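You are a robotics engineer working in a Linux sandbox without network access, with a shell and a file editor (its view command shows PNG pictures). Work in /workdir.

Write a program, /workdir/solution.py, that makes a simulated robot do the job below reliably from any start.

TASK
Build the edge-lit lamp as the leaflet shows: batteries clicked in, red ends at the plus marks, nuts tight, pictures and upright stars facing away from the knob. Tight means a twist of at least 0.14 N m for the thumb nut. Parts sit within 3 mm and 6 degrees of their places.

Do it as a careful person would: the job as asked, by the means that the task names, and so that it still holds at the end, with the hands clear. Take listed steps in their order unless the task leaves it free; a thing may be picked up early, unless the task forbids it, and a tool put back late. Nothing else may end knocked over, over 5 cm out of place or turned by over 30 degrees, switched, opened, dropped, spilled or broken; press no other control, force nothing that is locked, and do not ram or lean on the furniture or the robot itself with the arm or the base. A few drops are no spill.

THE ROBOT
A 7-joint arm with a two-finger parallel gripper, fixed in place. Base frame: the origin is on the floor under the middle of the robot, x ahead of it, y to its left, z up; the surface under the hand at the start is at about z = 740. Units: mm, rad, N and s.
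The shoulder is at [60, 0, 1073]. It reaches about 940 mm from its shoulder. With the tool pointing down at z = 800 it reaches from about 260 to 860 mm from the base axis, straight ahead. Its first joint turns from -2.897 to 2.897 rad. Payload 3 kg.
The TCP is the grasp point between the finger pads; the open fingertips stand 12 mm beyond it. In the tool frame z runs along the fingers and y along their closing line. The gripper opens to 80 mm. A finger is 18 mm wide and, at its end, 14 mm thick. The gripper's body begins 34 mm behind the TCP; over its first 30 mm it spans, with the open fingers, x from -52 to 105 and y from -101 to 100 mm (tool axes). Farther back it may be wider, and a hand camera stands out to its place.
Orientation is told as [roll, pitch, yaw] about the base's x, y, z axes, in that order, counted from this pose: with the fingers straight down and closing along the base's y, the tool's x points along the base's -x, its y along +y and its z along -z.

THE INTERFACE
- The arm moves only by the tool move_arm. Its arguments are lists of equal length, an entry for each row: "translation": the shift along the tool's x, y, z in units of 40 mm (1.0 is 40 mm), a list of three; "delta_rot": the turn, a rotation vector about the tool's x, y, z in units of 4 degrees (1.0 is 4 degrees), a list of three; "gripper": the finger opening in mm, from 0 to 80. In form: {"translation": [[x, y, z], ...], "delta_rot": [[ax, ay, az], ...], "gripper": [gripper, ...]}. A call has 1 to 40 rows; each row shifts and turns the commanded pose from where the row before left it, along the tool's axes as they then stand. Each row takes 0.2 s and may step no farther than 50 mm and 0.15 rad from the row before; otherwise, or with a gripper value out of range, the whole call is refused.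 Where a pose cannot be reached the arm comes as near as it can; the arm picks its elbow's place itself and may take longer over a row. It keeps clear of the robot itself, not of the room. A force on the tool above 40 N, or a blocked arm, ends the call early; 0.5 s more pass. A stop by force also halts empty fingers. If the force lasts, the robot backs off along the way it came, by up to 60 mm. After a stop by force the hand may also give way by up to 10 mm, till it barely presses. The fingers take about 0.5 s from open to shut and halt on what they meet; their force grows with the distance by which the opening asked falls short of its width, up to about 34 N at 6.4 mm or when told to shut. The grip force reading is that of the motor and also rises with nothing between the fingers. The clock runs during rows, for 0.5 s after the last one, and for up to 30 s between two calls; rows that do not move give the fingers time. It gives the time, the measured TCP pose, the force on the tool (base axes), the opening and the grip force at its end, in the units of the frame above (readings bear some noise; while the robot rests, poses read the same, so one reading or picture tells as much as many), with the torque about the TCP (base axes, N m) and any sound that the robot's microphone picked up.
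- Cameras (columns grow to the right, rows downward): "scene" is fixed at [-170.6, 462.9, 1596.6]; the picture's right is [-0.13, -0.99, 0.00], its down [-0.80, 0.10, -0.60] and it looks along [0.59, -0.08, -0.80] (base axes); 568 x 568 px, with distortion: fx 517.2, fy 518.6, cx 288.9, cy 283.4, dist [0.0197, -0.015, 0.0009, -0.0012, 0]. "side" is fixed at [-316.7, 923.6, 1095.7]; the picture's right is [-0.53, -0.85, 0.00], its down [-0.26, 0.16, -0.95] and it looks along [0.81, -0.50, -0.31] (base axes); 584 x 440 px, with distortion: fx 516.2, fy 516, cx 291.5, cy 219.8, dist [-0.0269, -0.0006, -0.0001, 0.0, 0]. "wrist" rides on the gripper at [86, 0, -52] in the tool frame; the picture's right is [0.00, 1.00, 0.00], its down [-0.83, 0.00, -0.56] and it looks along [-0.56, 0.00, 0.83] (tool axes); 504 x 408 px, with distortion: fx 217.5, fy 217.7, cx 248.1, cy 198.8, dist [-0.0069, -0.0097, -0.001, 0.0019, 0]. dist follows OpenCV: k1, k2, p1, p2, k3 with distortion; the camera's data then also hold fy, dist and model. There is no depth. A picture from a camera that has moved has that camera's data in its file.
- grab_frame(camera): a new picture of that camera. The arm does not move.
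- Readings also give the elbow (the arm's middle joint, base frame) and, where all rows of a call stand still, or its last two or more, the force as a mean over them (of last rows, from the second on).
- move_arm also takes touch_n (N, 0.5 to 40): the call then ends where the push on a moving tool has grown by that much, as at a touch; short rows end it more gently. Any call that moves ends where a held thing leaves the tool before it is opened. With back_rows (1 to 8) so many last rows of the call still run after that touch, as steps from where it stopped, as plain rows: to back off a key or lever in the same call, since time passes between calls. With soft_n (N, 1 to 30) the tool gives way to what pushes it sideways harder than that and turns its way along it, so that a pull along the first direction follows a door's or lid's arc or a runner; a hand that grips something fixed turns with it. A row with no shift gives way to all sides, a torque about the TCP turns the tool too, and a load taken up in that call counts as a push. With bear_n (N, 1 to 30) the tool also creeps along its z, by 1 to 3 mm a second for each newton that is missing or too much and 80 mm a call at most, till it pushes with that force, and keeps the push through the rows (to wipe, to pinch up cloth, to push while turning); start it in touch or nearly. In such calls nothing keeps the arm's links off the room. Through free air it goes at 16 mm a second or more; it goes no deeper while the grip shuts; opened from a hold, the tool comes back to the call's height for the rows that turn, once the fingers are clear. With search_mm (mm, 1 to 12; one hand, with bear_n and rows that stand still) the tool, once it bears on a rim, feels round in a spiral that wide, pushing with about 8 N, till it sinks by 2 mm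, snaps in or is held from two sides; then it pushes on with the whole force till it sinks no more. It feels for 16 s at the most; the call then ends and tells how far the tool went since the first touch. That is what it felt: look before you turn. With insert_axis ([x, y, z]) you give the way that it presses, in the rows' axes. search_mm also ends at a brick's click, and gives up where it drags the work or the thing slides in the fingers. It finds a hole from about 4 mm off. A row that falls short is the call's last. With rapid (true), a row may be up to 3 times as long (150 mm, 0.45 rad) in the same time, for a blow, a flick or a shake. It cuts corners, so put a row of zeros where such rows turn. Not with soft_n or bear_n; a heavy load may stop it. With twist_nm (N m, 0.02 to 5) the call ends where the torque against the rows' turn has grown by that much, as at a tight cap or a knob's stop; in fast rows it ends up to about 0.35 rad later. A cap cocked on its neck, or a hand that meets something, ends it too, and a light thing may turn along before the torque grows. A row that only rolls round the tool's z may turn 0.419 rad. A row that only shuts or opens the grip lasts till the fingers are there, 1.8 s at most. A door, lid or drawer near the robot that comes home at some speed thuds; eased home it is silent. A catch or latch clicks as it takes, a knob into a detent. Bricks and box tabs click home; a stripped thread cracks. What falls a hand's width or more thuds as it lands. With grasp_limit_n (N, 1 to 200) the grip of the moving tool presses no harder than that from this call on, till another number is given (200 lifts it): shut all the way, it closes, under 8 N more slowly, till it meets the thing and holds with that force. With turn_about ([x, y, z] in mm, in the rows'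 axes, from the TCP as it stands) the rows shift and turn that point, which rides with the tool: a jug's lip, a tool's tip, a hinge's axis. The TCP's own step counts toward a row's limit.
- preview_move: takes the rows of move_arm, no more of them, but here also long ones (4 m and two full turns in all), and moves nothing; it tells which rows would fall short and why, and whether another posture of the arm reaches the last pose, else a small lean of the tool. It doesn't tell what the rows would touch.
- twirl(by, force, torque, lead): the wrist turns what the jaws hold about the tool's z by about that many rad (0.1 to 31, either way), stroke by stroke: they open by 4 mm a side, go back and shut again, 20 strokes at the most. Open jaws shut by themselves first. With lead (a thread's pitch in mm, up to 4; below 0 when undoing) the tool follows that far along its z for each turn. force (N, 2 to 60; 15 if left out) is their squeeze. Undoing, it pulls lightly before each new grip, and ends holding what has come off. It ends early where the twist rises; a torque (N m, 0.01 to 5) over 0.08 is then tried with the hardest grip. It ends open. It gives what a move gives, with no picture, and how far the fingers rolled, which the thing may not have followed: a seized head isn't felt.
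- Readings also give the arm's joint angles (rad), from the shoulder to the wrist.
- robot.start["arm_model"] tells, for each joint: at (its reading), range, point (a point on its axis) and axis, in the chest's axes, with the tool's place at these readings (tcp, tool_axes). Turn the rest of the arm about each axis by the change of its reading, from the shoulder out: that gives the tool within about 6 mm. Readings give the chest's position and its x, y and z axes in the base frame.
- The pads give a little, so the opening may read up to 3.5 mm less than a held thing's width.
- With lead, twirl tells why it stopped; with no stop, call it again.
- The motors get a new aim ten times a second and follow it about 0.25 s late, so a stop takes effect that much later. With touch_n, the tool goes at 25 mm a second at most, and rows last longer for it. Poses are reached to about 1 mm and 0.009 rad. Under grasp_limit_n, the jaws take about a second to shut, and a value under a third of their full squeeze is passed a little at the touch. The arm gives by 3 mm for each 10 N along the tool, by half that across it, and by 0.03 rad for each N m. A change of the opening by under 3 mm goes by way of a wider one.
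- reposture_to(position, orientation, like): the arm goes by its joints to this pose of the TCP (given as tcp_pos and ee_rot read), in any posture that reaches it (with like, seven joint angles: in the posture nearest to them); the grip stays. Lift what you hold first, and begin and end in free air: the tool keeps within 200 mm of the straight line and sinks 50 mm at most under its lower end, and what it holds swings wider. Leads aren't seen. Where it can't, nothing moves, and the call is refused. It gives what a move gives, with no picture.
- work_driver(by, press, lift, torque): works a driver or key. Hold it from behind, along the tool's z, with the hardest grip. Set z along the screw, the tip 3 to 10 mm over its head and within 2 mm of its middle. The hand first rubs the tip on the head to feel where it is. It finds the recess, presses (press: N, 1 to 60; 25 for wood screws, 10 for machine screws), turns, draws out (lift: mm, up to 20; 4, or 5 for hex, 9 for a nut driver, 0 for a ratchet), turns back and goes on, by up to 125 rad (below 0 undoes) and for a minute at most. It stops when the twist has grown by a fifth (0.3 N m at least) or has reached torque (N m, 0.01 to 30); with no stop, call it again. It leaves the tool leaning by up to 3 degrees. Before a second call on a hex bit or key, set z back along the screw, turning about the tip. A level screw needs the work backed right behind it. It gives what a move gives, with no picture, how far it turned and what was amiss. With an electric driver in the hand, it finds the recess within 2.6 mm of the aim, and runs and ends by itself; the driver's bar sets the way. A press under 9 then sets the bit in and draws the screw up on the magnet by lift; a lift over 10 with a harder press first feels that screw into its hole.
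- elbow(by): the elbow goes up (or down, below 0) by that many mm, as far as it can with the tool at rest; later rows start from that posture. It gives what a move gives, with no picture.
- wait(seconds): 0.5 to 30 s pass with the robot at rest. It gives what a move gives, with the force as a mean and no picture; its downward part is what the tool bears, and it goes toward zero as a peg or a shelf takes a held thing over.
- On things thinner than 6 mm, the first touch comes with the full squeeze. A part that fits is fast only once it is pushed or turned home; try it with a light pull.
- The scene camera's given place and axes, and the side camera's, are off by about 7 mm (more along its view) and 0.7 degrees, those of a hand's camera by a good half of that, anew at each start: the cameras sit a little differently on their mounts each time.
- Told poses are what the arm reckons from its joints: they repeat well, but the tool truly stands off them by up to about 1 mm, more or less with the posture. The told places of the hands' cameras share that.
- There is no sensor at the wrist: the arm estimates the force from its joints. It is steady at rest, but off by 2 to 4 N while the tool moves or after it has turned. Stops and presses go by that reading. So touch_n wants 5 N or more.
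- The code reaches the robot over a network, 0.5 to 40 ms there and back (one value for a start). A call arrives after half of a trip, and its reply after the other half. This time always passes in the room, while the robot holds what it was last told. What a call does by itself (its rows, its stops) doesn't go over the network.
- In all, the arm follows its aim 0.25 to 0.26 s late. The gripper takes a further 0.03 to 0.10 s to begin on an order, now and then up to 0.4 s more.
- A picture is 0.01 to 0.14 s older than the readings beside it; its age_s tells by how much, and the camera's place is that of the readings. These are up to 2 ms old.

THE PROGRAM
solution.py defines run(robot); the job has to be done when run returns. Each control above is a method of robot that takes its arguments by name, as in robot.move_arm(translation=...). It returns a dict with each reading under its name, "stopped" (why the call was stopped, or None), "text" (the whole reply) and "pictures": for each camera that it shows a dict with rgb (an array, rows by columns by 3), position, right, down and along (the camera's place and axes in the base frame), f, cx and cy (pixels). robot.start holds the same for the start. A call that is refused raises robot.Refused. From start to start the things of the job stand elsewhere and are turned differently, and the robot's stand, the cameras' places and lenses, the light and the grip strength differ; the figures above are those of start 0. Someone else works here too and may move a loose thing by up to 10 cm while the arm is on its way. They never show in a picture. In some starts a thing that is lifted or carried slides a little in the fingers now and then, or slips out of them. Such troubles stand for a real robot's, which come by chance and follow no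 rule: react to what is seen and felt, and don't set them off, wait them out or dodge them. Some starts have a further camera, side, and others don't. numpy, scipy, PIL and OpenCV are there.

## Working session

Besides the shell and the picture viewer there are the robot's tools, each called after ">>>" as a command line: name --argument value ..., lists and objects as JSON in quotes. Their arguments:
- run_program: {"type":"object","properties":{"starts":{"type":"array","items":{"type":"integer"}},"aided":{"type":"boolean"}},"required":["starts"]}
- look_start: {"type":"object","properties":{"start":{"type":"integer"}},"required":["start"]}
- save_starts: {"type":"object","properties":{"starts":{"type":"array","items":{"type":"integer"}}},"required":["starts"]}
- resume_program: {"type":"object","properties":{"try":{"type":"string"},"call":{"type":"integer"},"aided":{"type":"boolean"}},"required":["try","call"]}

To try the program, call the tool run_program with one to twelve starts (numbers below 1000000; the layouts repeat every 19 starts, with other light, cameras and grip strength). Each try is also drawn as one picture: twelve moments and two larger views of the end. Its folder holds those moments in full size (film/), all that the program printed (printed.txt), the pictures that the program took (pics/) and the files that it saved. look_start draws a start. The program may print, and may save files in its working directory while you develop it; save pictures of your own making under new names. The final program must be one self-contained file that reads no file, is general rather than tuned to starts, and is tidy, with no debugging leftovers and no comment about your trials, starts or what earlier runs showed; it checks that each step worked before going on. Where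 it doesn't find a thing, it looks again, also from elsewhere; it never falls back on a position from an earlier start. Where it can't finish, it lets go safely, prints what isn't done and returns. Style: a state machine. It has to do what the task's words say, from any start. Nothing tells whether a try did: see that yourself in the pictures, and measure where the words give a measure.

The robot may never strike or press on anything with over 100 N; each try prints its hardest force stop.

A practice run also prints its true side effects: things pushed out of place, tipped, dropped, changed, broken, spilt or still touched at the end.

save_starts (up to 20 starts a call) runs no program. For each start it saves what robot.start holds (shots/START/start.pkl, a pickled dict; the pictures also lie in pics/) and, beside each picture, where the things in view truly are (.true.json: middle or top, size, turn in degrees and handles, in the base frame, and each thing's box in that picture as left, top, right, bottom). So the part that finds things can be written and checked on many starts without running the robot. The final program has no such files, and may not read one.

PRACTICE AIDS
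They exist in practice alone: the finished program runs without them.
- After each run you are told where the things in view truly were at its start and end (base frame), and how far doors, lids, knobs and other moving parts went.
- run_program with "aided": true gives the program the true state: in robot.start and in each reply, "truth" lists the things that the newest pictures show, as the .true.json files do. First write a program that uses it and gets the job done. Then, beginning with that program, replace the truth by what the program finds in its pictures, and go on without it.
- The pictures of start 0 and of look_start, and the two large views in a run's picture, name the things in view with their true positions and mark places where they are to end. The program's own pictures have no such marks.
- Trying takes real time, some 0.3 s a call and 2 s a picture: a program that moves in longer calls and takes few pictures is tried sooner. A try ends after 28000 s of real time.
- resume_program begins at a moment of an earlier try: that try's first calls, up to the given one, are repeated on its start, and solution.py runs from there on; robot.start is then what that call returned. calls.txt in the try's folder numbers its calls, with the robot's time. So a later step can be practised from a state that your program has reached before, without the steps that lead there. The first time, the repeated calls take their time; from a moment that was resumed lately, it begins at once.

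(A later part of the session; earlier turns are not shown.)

```bash
cd /workdir && cat src/f_finder.py src/g_kinds.py
```

```text
# ---------------------------------------------------------------------------- finding and measuring

RESTING = np.array([10, 10, 0.7, 0.004, 0.004, 0.15])


def ring(x, y, z, radius, count=8):
    angles = np.arange(count) * 2 * math.pi / count
    return np.c_[x + radius * np.cos(angles), y + radius * np.sin(angles), np.full(count, z)]


def frame(x, y, z):
    """Points along the four sides of a rectangle."""
    steps = np.array([-0.7, 0, 0.7])
    return np.vstack([lattice((-x, x), steps * y, z), lattice(steps * x, (-y, y), z)])


class Look:
    """How a thing looks from afar: groups of points with the shade that each group should show."""

    def __init__(self, marks, yaws, step=3.0):
        self.marks, self.yaws, self.step = marks, np.asarray(yaws, float), step

    def matches(self, view, height, within, most):
        """The best few level poses at a height, each with a score up to 1."""
        shade, (anchor, *_) = self.marks[0]
        rows, columns = np.nonzero((view.likeness(shade) > 0.5) & view.clear)
        seeds = view.ground(np.c_[columns, rows], height + anchor[2])
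        seeds = np.unique(np.round(seeds[within(seeds), :2] / self.step), axis=0) * self.step
        seeds = seeds[::len(seeds) // 4000 + 1]
        yaws = np.tile(self.yaws, len(seeds))
        spots = np.repeat(in_plan(seeds), len(self.yaws)) - np.exp(1j * yaws) * complex(*anchor[:2])
        scores = np.ones(len(spots))
        for shade, points in self.marks:
            plan = spots[:, None] + np.exp(1j * yaws)[:, None] * in_plan(points)
            heights = np.broadcast_to(height + points[:, 2], plan.shape)
            share = view.probe(shade, np.stack([plan.real, plan.imag, heights], -1)).mean(1)
            keep = share > 0.45
            spots, yaws, scores = spots[keep], yaws[keep], (scores * share ** (1 / len(self.marks)))[keep]
        found = []
        while len(spots) and len(found) < most:
            best = scores.argmax()
            near = np.abs(spots - spots[best]) < 16
            alike = near & (scores > scores[best] - 0.02) & (np.abs(wrap(yaws - yaws[best])) < 0.6)
            spot, yaw = spots[alike].mean(), yaws[best] + wrap(yaws[alike] - yaws[best]).mean()
            found.append((scores[best], flat(spot.real, spot.imag, height, yaw)))
            spots, yaws, scores = spots[~near], yaws[~near], scores[~near]
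        return found


def turns(count, whole=2 * math.pi):
    return np.arange(count) * whole / count


def bar_look(tone):
    return Look([(tone, lattice((-55, 55), (-5, 5), 16)), (tone, lattice(np.arange(-44, 45, 11), (-5, 5), 16)),
                 ("not " + tone, lattice((-69, 69), 0, 12)), ("not " + tone, lattice((-40, 0, 40), (-20, 20), 8)),
                 ("pale", lattice((-70, -35, 0, 35, 70), (-28, 28), 0))],
                turns(48, math.pi))


def rack_look(with_panels):
    def slot(name, xs, zs):
        return lattice(xs, RACK_SLOTS[name], zs)

    return Look([
        ("pink", slot("pink pane", (24, 0, 45), (88, 78))), ("green", slot("green pane", range(-50, 51, 20), (40, 50))),
        ("blue", slot("blue pane", range(-45, 31, 15), (118, 136))),
        ("not green", slot("green pane", (-66, 66), (40, 52))), ("not blue", slot("blue pane", (-66, 66), (105, 115))),
        ("not blue", slot("blue pane", (-30, 0), 162)),
    ] + [("print", np.vstack([slot("left panel", (-62, 0, 62), 26), slot("right panel", (-62, 0, 62), 26),
                              slot("long panel", (-88, 0, 88), 26)]))] * with_panels, turns(90), 4.0)


BASE_LOOK = Look([(tone + " dot", lattice((-74, 74), ROWS[tone], 0)) for tone in ("pink", "green", "blue")]
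                 + [("black", lattice((-96, 96), (-74, 74), (15, 30))),
                    ("pale", np.vstack([lattice((-74, 74), (-26, 2), 0), lattice((-92, 92), (-30, 10), 0)]))], turns(120))
DECK_LOOK = Look([("black", np.vstack([(*KNOB, 26), ring(*KNOB, 26, 9, 3)])), ("wood", lattice((-45, 45), 52, 5)),
                  ("wood", frame(106, 81, 5)), ("not wood", frame(122, 97, 5)),
                  ("black", lattice((-45, 0, 45), list(ROWS.values()), 5))], turns(90))
BATTERY_LOOK = Look([("red", lattice((17, 20), 0, 2)), ("navy", lattice((-20, -12, -4, 5), 0, 2)),
                     ("not navy", np.vstack([lattice((-12, 0), (-14, 14), 0), (-33, 0, 0)])),
                     ("not red", np.vstack([lattice(18, (-14, 14), 0), (32, 0, 0), (0, 0, 2)]))], turns(36), 2.0)
NUT_LOOK = Look([("brass", np.vstack([(0, 0, 12), ring(0, 0, 12, 7)])), ("not brass", ring(0, 0, 9, 19))], [0], 2.0)
MAT_LOOK = Look([("grey", np.vstack([(0, 0, 3), frame(26, 37, 3)])), ("pale", frame(39, 50, 0))], turns(36, math.pi))


def measure(body, views, others, sigma=RESTING, reaches=(6, 3, 2), pivot=None):
    """Fits a body's pose to the edges in the views; sigma holds about the pivot, by default the body's origin.

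    Gives the pose, the share of the outline that was seen where it belongs, and the fit's uncertainty.
    A seventh unknown takes up the blur that makes a whole outline look fatter or thinner.
    """
    pivot = body.pose if pivot is None else pivot
    rest, change = inv(pivot) @ body.pose, np.zeros(7)
    cameras = [inv(view.pose) @ pivot for view in views]
    for reach in reaches:
        edges = [Edges(view, body.at(pivot @ nudge(change[:6]) @ rest), others, reach) for view in views]
        if sum(len(found.points) for found in edges) < 8:
            return body.pose, 0.0, sigma

        def misfit(seven):
            pose = nudge(seven[:6]) @ rest
            return np.concatenate([found.misfit(camera @ pose) for found, camera in zip(edges, cameras)]) + seven[6]

        change, doubt = least_squares(misfit, np.r_[sigma, 0.15], change)
    share = (np.abs(misfit(change)) < 0.8).sum() / sum(found.expected for found in edges)
    return pivot @ nudge(change[:6]) @ rest, share, doubt[:6]


def track(body, view, others, sigma=RESTING):
    """Measures a body that may have shifted by some mm since it was last seen; gives its pose and share."""
    best = measure(body, [view], others, sigma)
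    for x, y, yaw in ((0, 0, 0), (0, 4, 0), (0, -4, 0), (4, 0, 0), (-4, 0, 0), (0, 0, 0.04), (0, 0, -0.04)):
        if best[1] > 0.8:
            break
        again = measure(body.at(body.pose @ flat(x, y, 0, yaw)), [view], others, sigma, (12, 6, 3, 2))
        best = again if again[1] > best[1] + 0.05 else best
    return best[:2]


def slide_of_sheet(view, sheet):
    """The pose of a plain sheet, seen edge-on, that has slid between the fingers; None if it sits as before.

    The sheet's rim shows as a narrow ridge, with a step in colour at each of its corners.
    """
    pads = view.tool @ shift(z=4)
    corners = apply(inv(pads) @ sheet.pose, np.unique(sheet.corners * [1, 0, 1], axis=0))
    corners = corners[np.argsort(np.angle((corners - corners.mean(0)) @ [1, 0, 1j]))]
    eye = apply(inv(pads), view.pose[:3, 3])
    sides = [(a, b) for a, b in zip(corners, np.roll(corners, -1, 0)) if np.cross(b - a, eye - a)[1] > 0]
    ends = np.unique(np.vstack(sides), axis=0)
    points = np.vstack([ends] + [a + (b - a) * np.linspace(0, 1, 25)[1:-1, None] for a, b in sides])
    slides = lattice(np.arange(-8, 8.1), np.arange(-1.5, 7, 1.5), np.arange(-0.4, 0.401, 0.01))
    moved = (points @ [1, 0, 1j]) * np.exp(-1j * slides[:, 2:]) + in_plan(slides)[:, None]
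    moved = np.stack([moved.real, np.broadcast_to(points[:, 1], moved.shape), moved.imag], -1)
    local = apply(inv(view.pose) @ pads, moved)
    where, aside = view.pixels(local), (2 * view.focal[0] / local[..., 2:] + 2) * [1, 0]
    middle, left, right, above, below = (view.colours(where + step) for step in (0, -aside, aside, (0, -1.5), (0, 1.5)))
    seen = (where[..., 1] > 3) & (where[..., 1] < view.project(apply(view.tool, (29, 0, -33)))[1] - 4)
    ridge = np.minimum(np.minimum(norm(middle - left, axis=-1), norm(middle - right, axis=-1)) / 0.12, 1)
    step = np.minimum(norm(above - below, axis=-1) / 0.15, 1)
    rim = (seen * (ridge - 0.3 - step))[:, len(ends):].reshape(len(slides), len(sides), -1)
    lengths = np.abs(np.gradient(where[:, len(ends):, 1].reshape(rim.shape), axis=2))
    scores = ((rim * lengths).sum((1, 2)) + 20 * (seen * (step - 0.5))[:, :len(ends)].sum(1)
              - np.abs(slides) @ [1.5, 2, 60])
    x, z, pitch = slides[scores.argmax()]
    note(' sheet', x, z, round(pitch, 2), round(scores.max() - scores[(np.abs(slides) < (2.5, 2.5, 0.035)).all(1)].max()))
    if scores.max() < scores[(np.abs(slides) < (2.5, 2.5, 0.035)).all(1)].max() + 6:
        return None
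    return pads @ shift(x, 0, z) @ turn(y=pitch) @ inv(pads) @ sheet.pose


# ---------------------------------------------------------------------------- grips and steps

HALF_TURN = turn(z=math.pi)
SIDES = (0.0, math.pi)
SKEWS = (0.0, 0.3, -0.3, 0.6, -0.6)
PRESS_HOVER = 4.0


class Grip:
    """The tool's pose on a part as it holds, and as it picks; only a direct grip can fit the part."""

    def __init__(self, cost, width, hold, skew=0.0, direct=True, roll=0.0):
        self.cost, self.width, self.hold, self.direct = cost, width, hold, direct
        self.span = width / math.cos(skew) + 19 * abs(math.tan(skew)) + 12 * abs(roll)
        tips = apply(hold, (0, 0, FINGERTIP))
        self.pick = shift(*tips + 12 * abs(roll) * UP) @ turn(z=skew) @ turn(x=roll) @ shift(*-tips) @ hold

    def higher(self, height):
        twin = copy.copy(self)
        twin.pick = raised(self.pick, height)
        return twin


def reaching_down(x, y, tips, yaw, lean):
    """A tool pose whose lowest fingertip corner is at a height."""
    return hand_at((x, y, tips + FINGERTIP * math.cos(lean) + 9.5 * abs(math.sin(lean))), yaw, lean)


def bar_grips():
    """A bar is held by its upper half, so that the fingers pass its neighbours. Gripped askew, it turns into line."""
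    grips = [Grip(abs(x) / 60 + 2 * abs(lean) + 8 * abs(skew), 14, reaching_down(x, 0, 8, yaw, lean), skew)
             for x, yaw, lean, skew in product((0, -14, 14, -28, 28, -48, 48), SIDES, (0, 0.2, -0.2, -0.4, -0.62), SKEWS)]
    return grips + [Grip(2 + abs(x) / 60 + 2 * abs(lean) + 5 * abs(roll), 14, reaching_down(x, 0, 6, yaw, lean), 0, False, roll)
                    for x, yaw, lean, roll in product((0, -45, 45), SIDES, (0, -0.3, -0.55), (0.2, -0.2, 0.38, -0.38))]


def battery_grips():
    """A battery is held only with the pads well down its sides, or by its ends."""
    grips = []
    for x, yaw, lean, skew in product((0, -6, 6, -16, 16), SIDES, (0, 0.2, -0.2, -0.4, -0.6), SKEWS):
        hold = reaching_down(x, 0, -7.3, yaw, lean)
        grips.append(Grip(abs(x) / 10 + 2 * abs(lean) + 3 * abs(skew), 14, hold, skew, direct=abs(x) < 10))
    return grips + [Grip(1 + abs(lean) + 3 * abs(skew), 48, reaching_down(0, 0, -6, yaw + math.pi / 2, lean), skew, False)
                    for yaw, lean, skew in product(SIDES, (0, 0.2, -0.2, -0.3, -0.4, -0.55, -0.68), (0, 0.2, -0.2))]


def panel_grips(length):
    grips = []
    for x, yaw, lean in product(np.linspace(-1, 1, 9) * (length / 2 - 20), SIDES, (0, 0.15, 0.3, 0.45, -0.2, -0.4)):
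        pose = reaching_down(x, 0, 15, yaw, lean)
        end = apply(inv(pose), lattice(math.copysign(length / 2, pose[0, 0]), 0, (0, 33)))
        seen = apply(inv(MOUNT), end)
        hidden = (np.abs(seen[:, 1]) > 0.8 * seen[:, 2]).any()
        grips.append(Grip(abs(x) / 80 + abs(lean) + 2 * hidden, 4, pose))
    return grips


def pane_grips(tone):
    corners = np.array(PANE_TOPS[tone], float)
    spots = np.vstack([corners, (corners[1:] + corners[:-1]) / 2])
    inward = unit((0, corners[:, 1].mean() - 40) - spots)
    leans = (0, 0.3, 0.55, 0.66, 0.75, -0.3, -0.55, -0.66, -0.75, -0.85, -0.95, -1.15)
    return [Grip(abs(x) / 60 + abs(lean) + (10 - depth) / 6, 4, hand_at((x, 0, z), yaw, lean))
            for depth in (10, 4) for (x, z), yaw, lean in product(spots + depth * inward, SIDES, leans)]


def deck_grips():
    return [Grip(2 * abs(lean) + 1 - math.cos(yaw + math.pi / 2), 28, reaching_down(*KNOB, DECK_THICKNESS + 2, yaw, lean))
            for yaw, lean in product(turns(24), (0, -0.2, -0.35, -0.5, -0.65))]


def nut_grips():
    return [Grip(3 * abs(lean), 21, reaching_down(0, 0, 3, yaw, lean), direct=lean == 0)
            for yaw, lean in product(turns(12), (0, -0.25, -0.45, -0.65))]


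def post_grips():
    return [Grip(2 * abs(lean), 20, reaching_down(math.copysign(100, x), math.copysign(75, y), 13, yaw, lean))
            for (x, y), yaw, lean in product(STUDS, turns(4), (0, -0.25))]


def pushes(y, tips, gap, leans):
    """Places for the fingers side by side across a thing's y, leaning along it."""
    return [Grip(abs(lean - leans[0]), gap, reaching_down(0, y, tips, side * math.pi / 2, side * lean))
            for side, lean in product((1, -1), leans)]


def presses(part):
    """Places for the shut fingers just above the middle of a part's top."""
    top = part.points[part.points[:, 2] > part.points[:, 2].max() - 0.3]
    x, y, z = top[norm(top - top.mean(0), axis=1).argmin()]
    return [Grip(abs(math.cos(yaw)), 0, reaching_down(x, y, z + PRESS_HOVER, yaw, 0)) for yaw in turns(8)]


BEHIND_GREEN_PANE = [grip for y, tips in product((62, 67), (48, 58)) for grip in pushes(y, tips, 30, (0.2, 0.35, 0.5))]
BEFORE_RACK_STEP = pushes(6, 15, 50, (0.0, 0.15, 0.3))
BEYOND_DECK_SLOT = pushes(ROWS["green"] + 3, DECK_THICKNESS - 3, 0, (0.65,))[1:]


class Kind(Body):
    """A kind of part. It lies with its origin at rest above the table, and goes in by depth, one of its ends first."""

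    def __init__(self, name, solids, grips, depth, flips, ends=(), look=None, rest=0.0, count=1):
        super().__init__(name, solids)
        self.grips, self.depth, self.flips = sorted(grips, key=lambda grip: grip.cost), depth, flips
        self.ends, self.look, self.rest, self.count = ends, look, rest, count
        self.release = RELEASES.get(name, np.eye(4))
        self.depth -= self.release[2, 3]


def make_kinds():
    def ends(length):
        return lattice(span(0, length / 2), 0, 0)

    one_way, either_way = [np.eye(4)], [np.eye(4), HALF_TURN]
    kinds = [
        Kind("battery", battery_solids(), battery_grips(), 8, one_way, (), BATTERY_LOOK, 7.0, len(CLIPS)),
        Kind("deck", deck_solids(), deck_grips(), STUD_TOP - POST_HEIGHT, one_way, np.c_[STUDS, np.zeros(4)],
             DECK_LOOK, BATTEN_HEIGHT),
        Kind("nut", nut_solids(), nut_grips(), STUD_TOP - DECK_TOP, [turn(z=a) for a in turns(8)], (), NUT_LOOK,
             count=len(STUDS)),
    ]
    for tone in ROWS:
        kinds.append(Kind(f"{tone} bar", bar_solids(tone), bar_grips(), 5.8, either_way, ends(120), bar_look(tone)))
        kinds.append(Kind(f"{tone} pane", pane_solids(tone), pane_grips(tone), DECK_TOP - GROOVE_FLOOR, one_way, ends(116)))
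    for name, (length, tone) in PANELS.items():
        kinds.append(Kind(name, panel_solids(length, tone), panel_grips(length), POST_HEIGHT,
                          one_way if name == "star panel" else either_way, ends(length)))
    return {kind.name: kind for kind in kinds}


# The leaflet's steps: a kind of part and its pose in the lamp. The middle bar goes first to leave the fingers room.
STEPS = (
    [(f"{tone} bar", shift(y=ROWS[tone])) for tone in ("pink", "blue", "green")]
    + [("battery", shift(x, CLIP_ROW, CLIP_HEIGHT)) for x in CLIPS]
    + [("long panel", shift(y=77)), ("left panel", flat(-102, 0, 0, math.pi / 2)),
       ("right panel", flat(102, 0, 0, math.pi / 2)), ("star panel", shift(y=-77)), ("deck", shift(z=POST_HEIGHT))]
    + [("nut", shift(x, y, DECK_TOP)) for x, y in STUDS]
    + [(f"{tone} pane", shift(0, ROWS[tone], GROOVE_FLOOR)) for tone in ("blue", "pink", "green")]
)
# Where a close neighbour leaves the fingers no room, a part is let go leaning away from it, and settles by itself.
RELEASES = {"blue bar": turn(x=-0.1), "green bar": turn(x=0.1),
            "pink pane": shift(0, 0.6, 13) @ turn(x=0.055), "green pane": shift(0, 0.5, 9) @ turn(x=0.04)}
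```

```bash
cd /workdir && cat src/h_bench.py src/i_worker.py src/j_planner.py
```

```text
# ---------------------------------------------------------------------------- the bench

# The leaflet leans back from beyond this distance from the shoulder.
BACK_LIMIT, BACK_SLOPE = 865.0, 0.5
NEAREST_PART, FARTHEST_PART = 250.0, 930.0


class Bench:
    """What is known about the things on the table."""

    def __init__(self, chain):
        self.chain, self.kinds = chain, make_kinds()
        self.table = 740.0
        self.base, self.rack = Kind("base", base_solids(), post_grips(), 0, ()), Body("rack", rack_solids())
        self.mat = Body("mat", mat_solids())
        self.battens = Body("battens", [box((-80, 80), (-96, 96), (-BATTEN_HEIGHT, 0), "unknown")])
        self.loose, self.fitted = [self.kinds[name].at(None) for name in RACK_SLOTS], {}

    def bodies(self, *without):
        everything = [self.base, self.rack, self.mat, self.battens, *self.loose, *self.fitted.values()]
        return [body for body in everything if body.pose is not None and not any(body is other for other in without)]

    def cloud(self, *without):
        return np.vstack([np.zeros((0, 3))] + [apply(body.pose, body.points) for body in self.bodies(*without)])

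    def named(self, name):
        return [part for part in self.loose if part.name == name]

    def racked(self):
        return [part for part in self.loose if part.name in RACK_SLOTS
                and (part.pose is None or norm((part.pose - self.slot(part.name))[:2, 3]) < 15)]

    def slot(self, name):
        return self.rack.pose @ shift(y=RACK_SLOTS[name])

    def remove(self, part):
        self.loose = [other for other in self.loose if other is not part]
        self.fitted = {step: other for step, other in self.fitted.items() if other is not part}

    def missing(self, name):
        fitted = sum(part.name == name for part in self.fitted.values())
        return self.kinds[name].count - fitted - len(self.named(name))

    def lamp(self):
        """What shows of the lamp from above: its deck once that is on, and its base until then."""
        return next((part for part in self.fitted.values() if part.name == "deck"), self.base)

    def move_lamp(self, pose):
        """Shifts and turns the whole lamp so that what shows of it comes to a pose."""
        shown = self.lamp().pose
        change = flat(*pose[:2, 3], shown[2, 3], yaw_of(pose)) @ inv(shown)
        for body in (self.base, *self.fitted.values()):
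            body.pose = change @ body.pose

    def move_rack(self, pose):
        racked, self.rack.pose = self.racked(), pose
        for part in racked:
            part.pose = self.slot(part.name)

    def filled_rack(self):
        """The rack and what stands in it, as one body."""
        solids = [solid.placed(shift(y=RACK_SLOTS[part.name])) for part in self.racked() for solid in part.solids]
        return Body("rack", self.rack.solids + solids, self.rack.pose)

    def ground_under(self, point):
        """The height of what a small part would lie on at a place."""
        deck = next((part for part in [*self.fitted.values(), *self.loose] if part.name == "deck"), None)
        for body, top in ((deck, DECK_THICKNESS), (self.base, 0.0), (self.mat, MAT_THICKNESS)):
            if body and body.pose is not None and (np.abs(apply(inv(body.pose), point)) < body.corners.max(0))[:2].all():
                return body.pose[2, 3] + top
        return self.table

    def _settled(self, body, pose, view):
        """The pose at which a small part looks the same in a view, but lies on what is under it."""
        if body.name in ("base", "rack", "mat", "deck"):
            return pose
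        ray = pose[:3, 3] - view.pose[:3, 3]
        return shift(*ray * (self.ground_under(pose[:3, 3]) - self.table) / ray[2]) @ pose

    def search(self, body, look, height, views, most=1, near=None, least=0.6):
        """Poses at which the views show a body, the surest first."""
        def within(points):
            if near is not None:
                return norm(points[:, :2] - near[:2], axis=1) < 130 + np.abs(body.corners).max()
            return (self.chain.distance(points) > NEAREST_PART) & (self.chain.distance(points) < FARTHEST_PART)

        found, poses = [], []
        others = [other for other in self.bodies(*self.racked() * (body.name == "rack")) if other.name != body.name]
        fixtures = [other for other in others if other in (self.rack, self.battens) and body.name != "deck"]
        for view in views:
            for score, pose in look.matches(view, height, within, most + 1):
                pose, share, doubt = measure(body.at(self._settled(body, pose, view)), [view], others)
                if share > least and all(other.distance(pose[None, :3, 3] + 3 * UP) > 0 for other in fixtures):
                    found.append((score * share - 0.1 * norm(doubt[:2]), pose))
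        for _, pose in sorted(found, key=lambda match: -match[0]):
            if all(norm((pose - other)[:2, 3]) > 16 for other in poses):
                poses.append(pose)
        return poses[:most]

    def find_rack(self, views):
        """Looks for the rack by its panes; false if the views don't show it."""
        look = rack_look(with_panels=len(self.racked()) == len(RACK_SLOTS))
        poses = self.search(self.filled_rack(), look, self.table + RACK_FLOOR, views)
        if poses:
            self.move_rack(poses[0])
        return bool(poses)

    def find_parts(self, views, only_missing=False):
        """Renews the list of loose parts as far as the views show the table."""
        for kind in self.kinds.values():
            wanted = self.missing(kind.name) + len(self.named(kind.name))
            if kind.look is None or wanted <= 0 or only_missing and not self.missing(kind.name):
                continue
            fitted = [part.pose for part in self.fitted.values() if part.name == kind.name]
            poses = [pose for pose in self.search(kind, kind.look, self.table + kind.rest, views, kind.count + 1)
                     if all(norm((pose - other)[:2, 3]) > 35 for other in fitted)]
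            unseen = [part.pose for part in self.named(kind.name)
                      if not any(view.shows(view.project(apply(part.pose, part.corners))).all() for view in views)
                      and all(norm((part.pose - pose)[:2, 3]) > 16 for pose in poses)]
            self.loose = [part for part in self.loose if part.name != kind.name]
            self.loose += [kind.at(pose) for pose in (poses + unseen)[:wanted]]
            if kind.name == "deck" and poses and self.battens.pose is None:
                self.battens.pose = poses[0]

    def overreach(self, points):
        """How far the points stand out into where the leaflet may be."""
        return (self.chain.distance(points) - BACK_SLOPE * (points[:, 2] - self.table)).max() - BACK_LIMIT

    def hand_points(self, tool, gap, held=None):
        points = [apply(tool, fingers(round(gap)).corners), apply(tool, PALM.corners)]
        return np.vstack(points + ([apply(tool @ held.pose, held.corners)] if held else []))

    def room(self, tool, gap, cloud):
        """The clearance of the fingers, and that of the rest of the hand."""
        return (fingers(round(gap)).at(tool).distance(cloud),
                min(PALM.at(tool).distance(cloud), apply(tool, PALM.corners)[:, 2].min() - self.table))

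    def arm_room(self, joints, cloud):
        tool, points, _ = self.chain.forward(joints)
        hub = apply(tool, (0, 0, -self.chain.wrist_back))
        centres = [points[5], (points[5] + hub) / 2, *(points[5] + (points[3] - points[5]) * k for k in (0.2, 0.4))]
        tall = cloud[cloud[:, 2] > min(centre[2] for centre in centres) - 65 - FAR]
        return min(norm(tall - centre, axis=1).min(initial=65 + FAR) for centre in centres) - 65


# ---------------------------------------------------------------------------- moving and looking

TRAVEL_HEIGHTS = (62, 80, 105, 135, 175, 215)
SAFE_DESCENT = 55.0


class Worker:
    """The arm at the bench: it travels clear of what is known, and looks."""

    def __init__(self, robot):
        self.arm = Arm(robot)
        self.chain = self.arm.chain
        self.bench = Bench(self.chain)
        self.mount = MOUNT
        self.held, self.held_gap = None, 0.0

    def picture(self):
        return View(self.arm.picture("wrist"), self.arm.pose[:3, 3], self.arm.gap, self.mount)

    def go(self, *goals, **options):
        self.arm.move(*goals, **options)
        self._check()

    def _check(self):
        if self.held and self.arm.gap < self.held_gap - 2.5:
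            name, self.held = self.held.name, None
            raise Setback(f"the {name} slipped out of the fingers")
        if self.arm.stopped:
            raise Setback(f"a move was {self.arm.stopped}")

    def _aloft(self, pose, height):
        """The way from a pose up to a height within reach, and in from the leaflet."""
        bench, gap = self.bench, self.arm.opening
        high = raised(pose, max(0.0, bench.table + height - bench.hand_points(pose, gap, self.held)[:, 2].min()))
        inward = unit((self.chain.shoulder - high[:3, 3]) * [1, 1, 0])
        high = shift(*inward * 1.1 * max(0.0, self.chain.stretch(high) - FULL_STRETCH)) @ high
        return [high, shift(*inward * max(0.0, bench.overreach(bench.hand_points(high, gap, self.held)))) @ high]

    def _free_room(self, joints, cloud):
        """The clearance of the arm, the hand and what it holds, on their way through the air."""
        bench, tool = self.bench, self.chain.forward(joints)[0]
        points = bench.hand_points(tool, self.arm.opening, self.held)
        return min(*bench.room(tool, self.arm.opening, cloud), bench.arm_room(joints, cloud),
                   25 - bench.overreach(points), points[:, 2].min() - bench.table - 35,
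                   self.held.at(tool @ self.held.pose).distance(cloud) if self.held else FAR)

    def _way_room(self, start, end, cloud):
        return min(self._free_room(joints, cloud) for joints in np.linspace(start, end, 3 + int(np.abs(end - start).max() / 0.07)))

    def travel(self, goal):
        """Goes up as far as needed, across by the joints, and down to a pose."""
        cloud, ways = self.bench.cloud(), []
        for height in TRAVEL_HEIGHTS:
            out, back = self._aloft(self.arm.aim, height), self._aloft(goal, height)
            start, end = self.chain.solve(out[1]), self.chain.solve(back[1])
            if end is not None:
                room = self._way_room(self.arm.joints if start is None else start, end, cloud)
                ways.append((min(room, 14), -height, out, back, end))
                if room >= 14:
                    break
        if not ways:
            raise Setback("a place is out of reach")
        _, _, out, back, end = max(ways, key=lambda way: way[:2])
        out = [pose for pose, before in zip(out, [self.arm.aim, *out]) if norm((pose - before)[:3, 3]) > 2]
        if out:
            self.go(*out)
        self.arm.swing(back[1], end)
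        self._check()
        if norm((back[0] - back[1])[:3, 3]) > 2:
            self.go(back[0], speed=80)
        self.go(goal, rest=1, speed=SAFE_DESCENT)

    def view_of(self, point, side=0.0, distance=260.0):
        """A picture of a point from well above it, from the robot's side or another."""
        cloud, yaws = self.bench.cloud(), self.chain.bearing(point) + side + np.array([0, 0.5, -0.5])
        for lift, yaw, lean in product((0, 45, 90, 150), yaws, (-0.3, -0.1, 0.1, 0.3)):
            tool = hand_at((0, 0, 0), yaw, lean)
            tool[:3, 3] = point - apply(tool @ MOUNT, (0, -0.2 * distance, distance))
            tool = raised(tool, lift + max(0.0, self.bench.table + 175 - tool[2, 3]))
            joints = self.chain.solve(tool) if self.chain.stretch(tool) < FULL_STRETCH - 10 else None
            if joints is not None and self._free_room(joints, cloud) > 14:
                self.travel(tool)
                return self.picture()
        raise Setback("there is no place to look from")

    def sweep(self, bearings, distance):
        """Pictures of the table from high above."""
        views, self.arm.opening = [], 0.0
        for bearing in sorted(bearings, reverse=self.chain.bearing(self.arm.pose[:3, 3]) > np.mean(bearings)):
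            tool = hand_at(self.chain.around(bearing, distance, self.bench.table + 320), bearing, -0.22)
            if self.chain.solve(tool) is not None:
                self.travel(tool)
                views.append(self.picture())
        return views

    def stand_clear(self):
        bearing = self.chain.bearing(self.arm.pose[:3, 3])
        self.travel(hand_at(self.chain.around(bearing, 450, self.bench.table + 300), bearing))

    def _outline_of_base(self, view):
        """The base's edges in one view, wherever in it the base shows."""
        base = self.bench.base
        for pose in self.bench.search(base, BASE_LOOK, base.pose[2, 3], [view], near=base.pose[:3, 3]):
            pose, share, _ = measure(base.at(pose), [view], [], np.array([5, 5, 5, 0.01, 0.01, 0.02]), (3, 2))
            if share > 0.75:
                return Edges(view, base.at(pose), [], 2)
        raise Setback("the base was not seen from above")

    def _fit_mount(self, outlines):
        """The camera's pose on the tool and the base's pose that suit all views, with the base at its known height."""
        base = self.bench.base

        def misfit(twelve):
            mount, pose = MOUNT @ nudge(twelve[:6]), base.pose @ nudge(twelve[6:])
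            return np.concatenate([edges.misfit(inv(edges.view.tool @ mount) @ pose) for edges in outlines])

        sigma = np.array([4, 4, 4, 0.007, 0.007, 0.007, 10, 10, 0.1, 0.002, 0.002, 0.1])
        change, _ = least_squares(misfit, sigma, rounds=10)
        if np.percentile(np.abs(misfit(change)), 80) > 1.0:
            raise Setback("the base did not show alike from all sides")
        return MOUNT @ nudge(change[:6]), base.pose @ nudge(change[6:])

    def calibrate(self):
        """Finds the camera's true place on the tool by turning over the base, and the table's height by touch."""
        bench, arm, base, outlines = self.bench, self.arm, self.bench.base, []
        base.pose = flat(*base.pose[:2, 3], bench.table + PLATE_HEIGHT, yaw_of(base.pose))
        bearing = self.chain.bearing(base.pose[:3, 3])
        above = self.chain.around(bearing, min(730.0, self.chain.distance(base.pose[:3, 3])), bench.table + 125)
        for yaw in (-0.5, 0.0, 0.5, 1.0):
            self.travel(hand_at(above, bearing + yaw * math.pi))
            outlines.append(self._outline_of_base(self.picture()))
        _, base.pose = self._fit_mount(outlines)
        spot = min(apply(base.pose, lattice((-15, 15), (-50, 10), FINGERTIP)), key=self.chain.distance)
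        arm.opening = 0.0
        self.go(*(hand_at(spot + height * UP, bearing + math.pi) for height in (35, 15)), rest=2, speed=SAFE_DESCENT)
        if arm.feel(-35 * UP):
            raise Setback("the base plate was not felt")
        base.pose[2, 3] = arm.pose[2, 3] - FINGERTIP - 0.2
        bench.table = base.pose[2, 3] - PLATE_HEIGHT
        self.go(raised(arm.aim, 10))
        self.mount, base.pose = self._fit_mount(outlines)


# ---------------------------------------------------------------------------- choosing grips

HOVER = 45.0


class Plan:
    """A part, the grip to take it with, and the pose that it is to get."""

    def __init__(self, part, grip, opening, goal, cost):
        self.part, self.grip, self.opening, self.goal, self.cost = part, grip, opening, goal, cost


def strain(bench, tool, gap, cloud, least, leeway=35.0):
    """How awkward it is to come straight down to a tool pose; infinite where that can't be done."""
    chain, poses = bench.chain, [raised(tool, height) for height in (0, 12, 28, HOVER)]
    slack = FULL_STRETCH - max(map(chain.stretch, poses))
    if slack < 0 or bench.overreach(bench.hand_points(tool, gap)) > leeway:
        return math.inf
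    near = cloud[norm(cloud - tool[:3, 3], axis=1) < 330]
    finger_room, palm_room = np.min([bench.room(pose, gap, near) for pose in poses], 0)
    joints = chain.solve(tool, 0.16) if finger_room > least and palm_room > 2 else None
    arm_room = -1 if joints is None else bench.arm_room(joints, cloud)
    if arm_room < 0:
        return math.inf
    return sum(2 * max(0.0, 1 - room / ample) ** 2
               for room, ample in ((finger_room, 3), (palm_room, 7), (palm_room, 14), (arm_room, 20), (slack, 12)))


def pick_strain(bench, part, grip, cloud):
    """The strain of a pick, and the opening to come down with."""
    tool, points = part.pose @ grip.pick, apply(part.pose, part.points)
    if PALM.at(tool).distance(points) < 4:
        return math.inf, None
    for spare, extra in ((14, 0.0), (9, 0.3), (5, 1.0)):
        cost = strain(bench, tool, grip.span + spare, cloud, 0.3, max(35.0, bench.overreach(points)))
        if cost < math.inf:
            return cost + extra, grip.span + spare
    return math.inf, None


def best_plan(bench, parts, goals, direct=True):
    """The easiest way to bring one of the parts to one of the goals, or None."""
    best = None
    for part in parts:
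        cloud = bench.cloud(part)
        above = cloud[cloud[:, 2] > apply(part.pose, part.corners)[:, 2].min() + 1.5]
        for grip in part.grips:
            if best and grip.cost >= best.cost - 0.1:
                break
            cost, opening = pick_strain(bench, part, grip, above) if grip.direct or not direct else (math.inf, None)
            for goal in goals:
                if grip.cost + cost < (best.cost - 0.1 if best else math.inf):
                    total = grip.cost + cost + strain(bench, goal @ grip.hold, grip.width, cloud, 0.0)
                    if total < (best.cost if best else math.inf):
                        best = Plan(part, grip, opening, goal, total)
    return best


def best_push(bench, body, grips):
    """The easiest of the places from which the fingers can push a body, or None."""
    cloud = bench.cloud(body, bench.battens) if body.name == "deck" else bench.cloud()
    costs = [grip.cost + strain(bench, body.pose @ grip.hold, grip.width, cloud, 1.5) for grip in grips]
    return grips[np.argmin(costs)] if min(costs) < math.inf else None


# ---------------------------------------------------------------------------- choosing places

CELL = 5.0
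STUD_REACH = 788.0
TWIRL_RADIUS, TWIRL_HEIGHT = 120.0, 95.0
# The green pane goes in from the side, best from the lamp's left; the wrist is then about here in the lamp's plan.
WRIST_AT_GREEN_PANE = -195 - 40j
BASE_OUTLINE = in_plan(np.vstack([lattice((-110, 110), np.linspace(-85, 85, 12), 0),
                                  lattice(np.linspace(-110, 110, 15), (-85, 85), 0)]))


class Floor:
    """A plan of the table, with the cells that show something other than the table or a known thing."""

    def __init__(self, bench, views):
        self.bench = bench
        self.corner = in_plan(bench.base.pose[:3, 3]) - (700 + 700j)
        steps = np.arange(0, 1400, CELL)
        self.spots = self.corner + steps + 1j * steps[:, None]
        points = np.stack([self.spots.real, self.spots.imag, np.full(self.spots.shape, bench.table)], -1)
        bare = np.max([view.probe("table", points, unseen=0.0) for view in views], 0) > 0.5
        self.strange = np.zeros(bare.shape, np.uint8)
        strange = ~bare & (self.clearance(bench.bodies()) > 25)
        self.strange = cv2.morphologyEx(strange.astype(np.uint8), cv2.MORPH_OPEN, np.ones((2, 2), np.uint8))

    def _cells(self, spots):
        cells = (spots - self.corner) / CELL
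        return np.clip(np.rint(np.stack([cells.real, cells.imag], -1)), 0, len(self.spots) - 1).astype(np.int32)

    def clearance(self, bodies):
        """Each cell's distance from the bodies and from anything strange."""
        taken = self.strange.copy()
        for body in bodies:
            cv2.fillConvexPoly(taken, cv2.convexHull(self._cells(in_plan(apply(body.pose, body.corners)))), 1)
        return CELL * cv2.distanceTransform(1 - taken, cv2.DIST_L2, 5)

    def read(self, plan, spots):
        cells = self._cells(spots)
        return plan[cells[..., 1], cells[..., 0]]

    def margins(self, spots, yaws):
        """For places of the base: by how much the hand can reach all studs and twirl there clear of the panes."""
        bench = self.bench
        studs = spots[:, None] + np.exp(1j * yaws)[:, None] * in_plan(STUDS)
        cloud = bench.cloud()
        tall = in_plan(cloud[cloud[:, 2] > bench.table + TWIRL_HEIGHT])
        room = np.full(studs.shape, np.inf)
        for spot in np.unique(np.round(tall / 4)) * 4:
            room = np.minimum(room, np.abs(studs - spot))
        return np.minimum(STUD_REACH - np.abs(studs - in_plan(bench.chain.shoulder)), room - TWIRL_RADIUS).min(1)

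    def base_margin(self):
        pose = self.bench.base.pose
        return self.margins(in_plan([pose[:3, 3]]), np.array([yaw_of(pose)]))[0]

    def _base_goals(self):
        """Shifts and turns that bring the base to a good place, and how poor each place is."""
        bench, start = self.bench, self.bench.base.pose
        moves = lattice(np.arange(-240, 241, 10), np.arange(-240, 241, 10), np.arange(-1.4, 1.41, 0.1))
        spots, yaws = in_plan(start[:3, 3]) + in_plan(moves), yaw_of(start) + moves[:, 2]
        margins = self.margins(spots, yaws)
        wrist = np.abs(spots + np.exp(1j * yaws) * WRIST_AT_GREEN_PANE - in_plan(bench.chain.shoulder))
        costs = (np.abs(in_plan(moves)) / 100 + 1.5 * np.abs(moves[:, 2]) - np.minimum(margins, 25) / 40
                 + 4 * (wrist > 745) + np.maximum(0, 520 - wrist) / 30)
        return moves[margins > 7], costs[margins > 7]

    def base_way(self):
        """Poses along which the base can slide to a good place, and the small parts that are in its way."""
        bench, start = self.bench, self.bench.base.pose
        small = [part for part in bench.loose if part.look and part.name != "deck"]
        plan, shares = self.clearance(bench.bodies(bench.base, *small)), np.linspace(0, 1, 9)
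        moves, costs = self._base_goals()
        for bend, swerve in product((0, 0.15, -0.15, 0.3, -0.3, 0.45, -0.45), (0, 0.2, -0.2)):
            bulge = 4 * shares * (1 - shares)
            spots = in_plan(start[:3, 3]) + in_plan(moves)[:, None] * (shares + 1j * bend * bulge)
            headings = np.exp(1j * (yaw_of(start) + moves[:, 2:] * shares + swerve * bulge))
            rooms = self.read(plan, spots[..., None] + headings[..., None] * BASE_OUTLINE).min(2)
            free = (rooms.min(1) >= np.minimum(CELL, rooms[:, 0])) & (rooms[:, -1] >= 2 * CELL)
            if free.any():
                break
        else:
            raise Setback("there is no place within reach for the base")
        spots, headings = spots[free], headings[free]
        blocks = np.zeros((len(small), len(spots)), bool)
        for row, part in zip(blocks, small):
            local = (in_plan(apply(part.pose, part.points[::12])) - spots[..., None]) / headings[..., None]
            apart = np.maximum(np.abs(local.real) - 110, np.abs(local.imag) - 85).min(2)
            row[:] = (apart[:, 1:].min(1) < np.minimum(8, apart[:, 0])) | (apart[:, -1] < 22)
        best = np.argmin(costs[free] + blocks.sum(0) - np.minimum(rooms[free, 1:], 25).mean(1) / 12)
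        way = [flat(spot.real, spot.imag, start[2, 3], np.angle(way)) for spot, way in zip(spots[best], headings[best])]
        return way, [part for part, row in zip(small, blocks) if row[best]]

    def parking(self, part, shunned=()):
        """Poses for a part on bare table within easy reach, clear of the shunned bodies too."""
        bench = self.bench
        plan = self.clearance([*bench.bodies(part), *shunned])
        tall = self.clearance([bench.base, bench.rack, *shunned])
        distances = np.abs(self.spots - in_plan(bench.chain.shoulder))
        spots = self.spots[(distances > 400) & (distances < 740) & (plan > 20)]
        ease = (np.minimum(self.read(tall, spots), 70) / 4 - np.abs(spots - in_plan(bench.base.pose[:3, 3])) / 60)
        poses = []
        for yaw in turns(4, math.pi):
            outline = spots[:, None] + np.exp(1j * yaw) * in_plan(part.points[::12])
            room = self.read(plan, outline).min(1, initial=np.inf)
            if len(spots) and room.max() > 15:
                spot = spots[np.argmax(np.minimum(room, 35) + ease - 100 * (room <= 15))]
                poses += [flat(spot.real, spot.imag, bench.table + part.rest, yaw + side) for side in SIDES]
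        return poses
```

```bash
cd /workdir && cat src/k_handler.py
```

```text
# ---------------------------------------------------------------------------- handling parts

STANDING = np.array([5, 5, 0.3, 0.001, 0.001, 0.04])
FIRMLY_HELD = np.array([2.0, 0.25, 0.6, 0.004, 0.01, 0.004])
SLID = np.array([6.0, 0.25, 6.0, 0.004, 0.2, 0.004])
SEATED = np.array([0.6, 0.6, 4.0, 0.01, 0.04, 0.005])
SEAT_TOLERANCE = 1.8
THREAD_LENGTH, THREAD_PITCH = 4.7, 0.8
THREAD_ANGLE = 2 * math.pi * THREAD_LENGTH / THREAD_PITCH
# Twists to ask for, call by call; the later ones suit a weak grip.
NUT_TORQUES = (0.19, 0.19, 0.19, 0.165, 0.145)


def size_of(change):
    """One figure for a shift and a turn: the turn counts as the shift that it gives 100 mm out."""
    return norm(change * [1, 1, 1, 100, 100, 100])


class Handler(Worker):
    """Takes parts up and puts them into their places."""

    def _tracked(self, body, view, sigma, *members):
        """The pose at which a view shows a body, or None."""
        others = self.bench.bodies(body, *members) + ([self.held.at(view.tool @ self.held.pose)] if self.held else [])
        pose, share = track(body, view, others, sigma)
        note(' seen', body.name, six(body.pose, pose), round(share, 2))
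        if share > 0.6 or share > 0.4 and size_of(offset(body.pose, pose)) < 3:
            return flat(*pose[:3, 3], yaw_of(body.pose if body.name == "nut" else pose))
        return None

    def sight(self, body, view):
        """Renews a body's pose, or that of what it stands in; false if the view doesn't show it there."""
        bench = self.bench
        if body in (bench.rack, *bench.racked()):
            pose = self._tracked(bench.filled_rack(), view, STANDING, bench.rack, *bench.racked())
            if pose is not None:
                bench.move_rack(raised(pose, bench.table + RACK_FLOOR - pose[2, 3]))
        elif body in (bench.base, *bench.fitted.values()):
            pose = self._tracked(bench.lamp(), view, STANDING)
            if pose is not None:
                bench.move_lamp(pose)
        else:
            pose = self._tracked(body, view, RESTING)
            if pose is not None:
                body.pose = pose
        return pose is not None

    def look_at_lamp(self):
        """Finds the lamp anew from above, and gives the picture."""
        bench = self.bench
        for side, distance in ((0.0, 230.0), (0.9, 300.0), (-0.9, 300.0)):
            lamp = bench.lamp()
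            view = self.view_of(lamp.pose[:3, 3] + 30 * UP, side, distance)
            if self.sight(bench.base, view):
                return view
            look = BASE_LOOK if lamp is bench.base else DECK_LOOK
            for pose in bench.search(lamp, look, lamp.pose[2, 3], [view], near=lamp.pose[:3, 3]):
                bench.move_lamp(pose)
                return view
        raise Setback("the lamp was not found")

    def look_at_rack(self):
        """Finds the rack anew from above, and gives the picture."""
        bench = self.bench
        for side in (0.0, 0.9, -0.9):
            view = self.view_of(bench.rack.pose[:3, 3] + 50 * UP, side, 300.0)
            if self.sight(bench.rack, view) or bench.find_rack([view]):
                return view
        raise Setback("the rack was not found")

    def shows_in_place(self, part, view):
        """Whether a view shows a part at its pose; None where too little of it could show."""
        others = self.bench.bodies(part)
        if Edges(view, part, others, 2).expected < 25:
            return None
        pose, share, _ = measure(part, [view], others, SEATED, (4, 2))
        (share < 0.7 or part is self.bench.fitted.get(max(self.bench.fitted, default=0))) and note(' SEATED', part.name, six(part.pose, pose), round(share, 2))
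        return share > (0.25 if part.name == "nut" else 0.5) and abs(pose[2, 3] - part.pose[2, 3]) < 4.5

    def sight_held(self, view):
        """Measures how the part sits in the fingers; it may have slid."""
        held, others = self.held.at(view.tool @ self.held.pose), self.bench.bodies()
        pose, share, _ = measure(held, [view], others, FIRMLY_HELD, (6, 3, 2), view.tool)
        note(' held', six(view.tool, pose @ inv(self.held.pose)), round(share, 2))
        if held.name in RACK_SLOTS and held.solids[0].shade != "print":
            slid = slide_of_sheet(view, held)
            pose = pose if slid is None else slid
        elif share < 0.85:
            slid, slid_share, _ = measure(held, [view], others, SLID, (16, 10, 6, 3, 2), view.tool)
            note(' slid', six(view.tool, slid @ inv(self.held.pose)), round(slid_share, 2))
            pose = slid if slid_share > max(0.72, share + 0.25) else pose
        self.held.pose = inv(view.tool) @ pose

    def approach(self, body, grip, opening, height):
        """Has a close look at a body, and brings the fingers to a height over their place; gives that place."""
        bench, tool = self.bench, body.pose @ grip.pick
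        tops = [apply(part.pose, part.corners)[:, 2].max() for part in bench.racked() if body in (bench.rack, *bench.racked())]
        hover = raised(tool, max(HOVER, max(tops, default=0) + 20 - tool[2, 3]))
        self.travel(hover)
        if not self.sight(body, self.picture()):
            raise Setback(f"the {body.name} is not where it was")
        tool, self.arm.opening = body.pose @ grip.pick, opening
        self.go(raised(tool, hover[2, 3] - tool[2, 3]), raised(tool, height), speed=SAFE_DESCENT, rest=1)
        return tool

    def come_down(self, body, grip, opening):
        """Brings the open fingers down to their place at a body; gives that place."""
        arm, tool = self.arm, self.approach(body, grip, opening, 22)
        if not arm.feel(-22 * UP, speed=18) and arm.pose[2, 3] > tool[2, 3] + 4:
            arm.feel((tool[2, 3] - arm.aim[2, 3]) * UP)
            if arm.pose[2, 3] > tool[2, 3] + 4:
                raise Setback(f"the fingers met something on the way down to the {body.name}")
        return tool

    def grasp(self, plan):
        tool = self.come_down(plan.part, plan.grip, plan.opening)
        self.arm.grip(0)
        if not max(1.5, plan.grip.width - 4) < self.arm.gap < plan.grip.width + 2:
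            raise Setback(f"the {plan.part.name} was not gripped")
        return tool

    def take(self, plan):
        arm, tool = self.arm, self.grasp(plan)
        self.held = plan.part.at(shift(*offset(arm.pose, tool)[:3] * [1, 0, 1]) @ inv(plan.grip.hold))
        self.held_gap = arm.gap
        self.bench.remove(plan.part)
        self.go(raised(arm.aim, 35), speed=40)

    def slide_base(self, plan, way):
        self.grasp(plan)
        hold = inv(self.bench.base.pose) @ self.arm.aim
        self.go(*[pose @ hold for pose in way[1:]], speed=30, rest=1)
        self.bench.move_lamp(way[-1])
        self.let_go()

    def push(self, body, grips, distance):
        """Pushes a body along its own y with the sides of the fingers; gives the pose that it should then have."""
        grip = best_push(self.bench, body, grips)
        if grip is None:
            raise Setback(f"the {body.name} can't be pushed")
        self.come_down(body, grip, grip.width)
        way = body.pose[:3, 1] * np.sign(distance)
        free = self._free_way(way) if body is self.bench.rack else 0
        self.go(shift(*way * (free + abs(distance))) @ self.arm.aim, speed=25, rest=1)
        self.go(shift(*3 * UP - 3 * way) @ self.arm.aim, raised(self.arm.aim, 40), speed=50)
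        return shift(*way * abs(distance)) @ body.pose

    def _free_way(self, way):
        """How far the fingers can go before they meet the rack or what stands in it."""
        rack, hand = self.bench.filled_rack(), apply(self.arm.pose, fingers(round(self.arm.gap)).points)
        return next((step for step in range(1, 25) if rack.distance(hand + step * way) < 0.5), 25)

    def press(self, part):
        """Presses a fitted part home with the shut fingers; gives how far it still stands proud, or None."""
        grip = best_push(self.bench, part, presses(part))
        if grip is None:
            return None
        arm, tool = self.arm, self.approach(part, grip, 0.0, 14)
        arm.feel(-(20 + PRESS_HOVER) * UP, touch_n=22)
        proud = arm.pose[2, 3] - tool[2, 3] + PRESS_HOVER
        self.go(raised(arm.aim, 30), speed=50)
        return proud

    def _tool_for(self, seat):
        return self.bench.base.pose @ seat @ inv(self.held.pose)

    def align(self, seat):
        """Brings the held part over its seat in the lamp, by what the camera shows of both."""
        height = self.held.depth + 9
        self.travel(raised(self._tool_for(seat), height))
        for _ in range(3):
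            view = self.picture()
            if not self.sight(self.bench.base, view):
                raise Setback("the lamp is not where it was")
            self.sight_held(view)
            hover = raised(self._tool_for(seat), height)
            if size_of(offset(self.arm.aim, hover)) < 2.5:
                return
            self.go(hover, rest=1, speed=50)

    def _end_first(self, seat):
        """Tool poses that sway the held part's far end into its opening, and then its near end."""
        part, tool = self.held, inv(self.held.pose)
        lead = max(part.ends, key=lambda end: norm(end - tool[:3, 3]))
        along, length = unit(lead), 2 * norm(lead)
        across, swing = np.cross(UP, along), 1.6 + 0.008 * tool[2, 3]
        slide = 0.0 if part.name == "deck" else 1 + 0.005 * tool[2, 3]

        def pose(height, tilt, inward, aside=0.0, veer=0.0):
            spot = lead + (part.depth + height) * UP - inward * slide * along + aside * across
            return (self.bench.base.pose @ seat @ shift(*spot) @ turn(*(tilt * across + veer * UP) / length)
                    @ shift(*-lead) @ tool)

        sway = swing * np.array([1, 1, 0, -1, -1, 0] * 4)
        return ([pose(height, 5, 2) for height in (8, 8, 6, 4, 2.5, 2.5)]
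                + [pose(height, 5, 2, aside=aside) for height, aside in zip(np.linspace(2.5, -3.5, len(sway)), sway)]
                + [pose(-3.5, 5, -0.8)] * 2
                + [pose(-3.5, tilt, -0.8, veer=veer) for tilt, veer in zip(np.linspace(5, 0, len(sway)), sway)]
                + [pose(-3.5, 0, 0)] * 2)

    def _circling(self, seat):
        """Tool poses that circle the held nut down onto its stud."""
        tool, heights = self._tool_for(seat), self.held.depth + np.linspace(2, -2.5, 24)
        return [shift(1.3 * math.cos(k), 1.3 * math.sin(k), height) @ tool for k, height in enumerate(heights)] + [
            raised(tool, heights[-1])]

    def click_in(self, seat):
        """Presses the held battery into its clip; false if it didn't click."""
        self.go(raised(self._tool_for(seat), self.held.depth + 5), speed=40, rest=1)
        self.arm.feel(-(self.held.depth + 9) * UP, touch_n=24)
        note(' short', round(self.arm.pose[2, 3] - self._tool_for(seat)[2, 3], 1), self.arm.heard)
        return "snap" in self.arm.heard

    def lower(self, seat):
        """Lowers the held part into its seat, or a nut to where its thread begins; gives how far short it stopped."""
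        arm, name = self.arm, self.held.name
        self.go(*(self._circling(seat) if name == "nut" else self._end_first(seat)), speed=40)
        note(' entered', six(arm.aim, arm.pose))
        bottom = self._tool_for(seat)[2, 3] + (THREAD_LENGTH if name == "nut" else 0)
        for _ in range(2):
            arm.feel((bottom - 2.5 - arm.aim[2, 3]) * UP)
            note(' short', round(arm.pose[2, 3] - bottom, 1))
            if arm.pose[2, 3] < bottom + SEAT_TOLERANCE:
                break
        return arm.pose[2, 3] - bottom

    def tighten(self):
        """Turns the nut between the fingers until its twist holds; gives the angle that this took."""
        arm, rolled, self.held = self.arm, 0.0, None
        for torque in NUT_TORQUES:
            rolled += arm.twirl(by=31, force=60, torque=torque, lead=THREAD_PITCH * (rolled < THREAD_ANGLE))
            if "torque asked" in str(arm.stopped):
                arm.grip(0)
                self.go(arm.aim @ turn(z=0.3), rest=1)
                return rolled
        raise Setback("the nut did not get tight")

    def put_down(self, goal):
        """Sets the held part down outside the lamp."""
        part = self.held
        self.travel(raised(goal @ inv(part.pose), 35))
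        self.go(raised(self.arm.aim, -5 if part.name in RACK_SLOTS else -22), speed=40)
        self.arm.feel(((goal @ inv(part.pose) - self.arm.aim)[2, 3] - 3) * UP, speed=12, touch_n=6)
        self.let_go()
        self.bench.loose.append(part.at(goal))

    def let_go(self):
        """Opens the fingers as far as there is room, and draws them off along the part."""
        arm, cloud = self.arm, self.bench.cloud(self.bench.base if self.held is None else None)
        way = (arm.pose @ self.held.pose)[:3, 2] if self.held else UP
        self.held = None
        arm.grip(next((arm.gap + spare for spare in (12, 8, 5)
                       if self.bench.room(raised(arm.pose, 3), arm.gap + spare, cloud)[0] > 1), arm.gap + 3.2))
        self.go(shift(*30 * way) @ arm.aim, speed=50)
```

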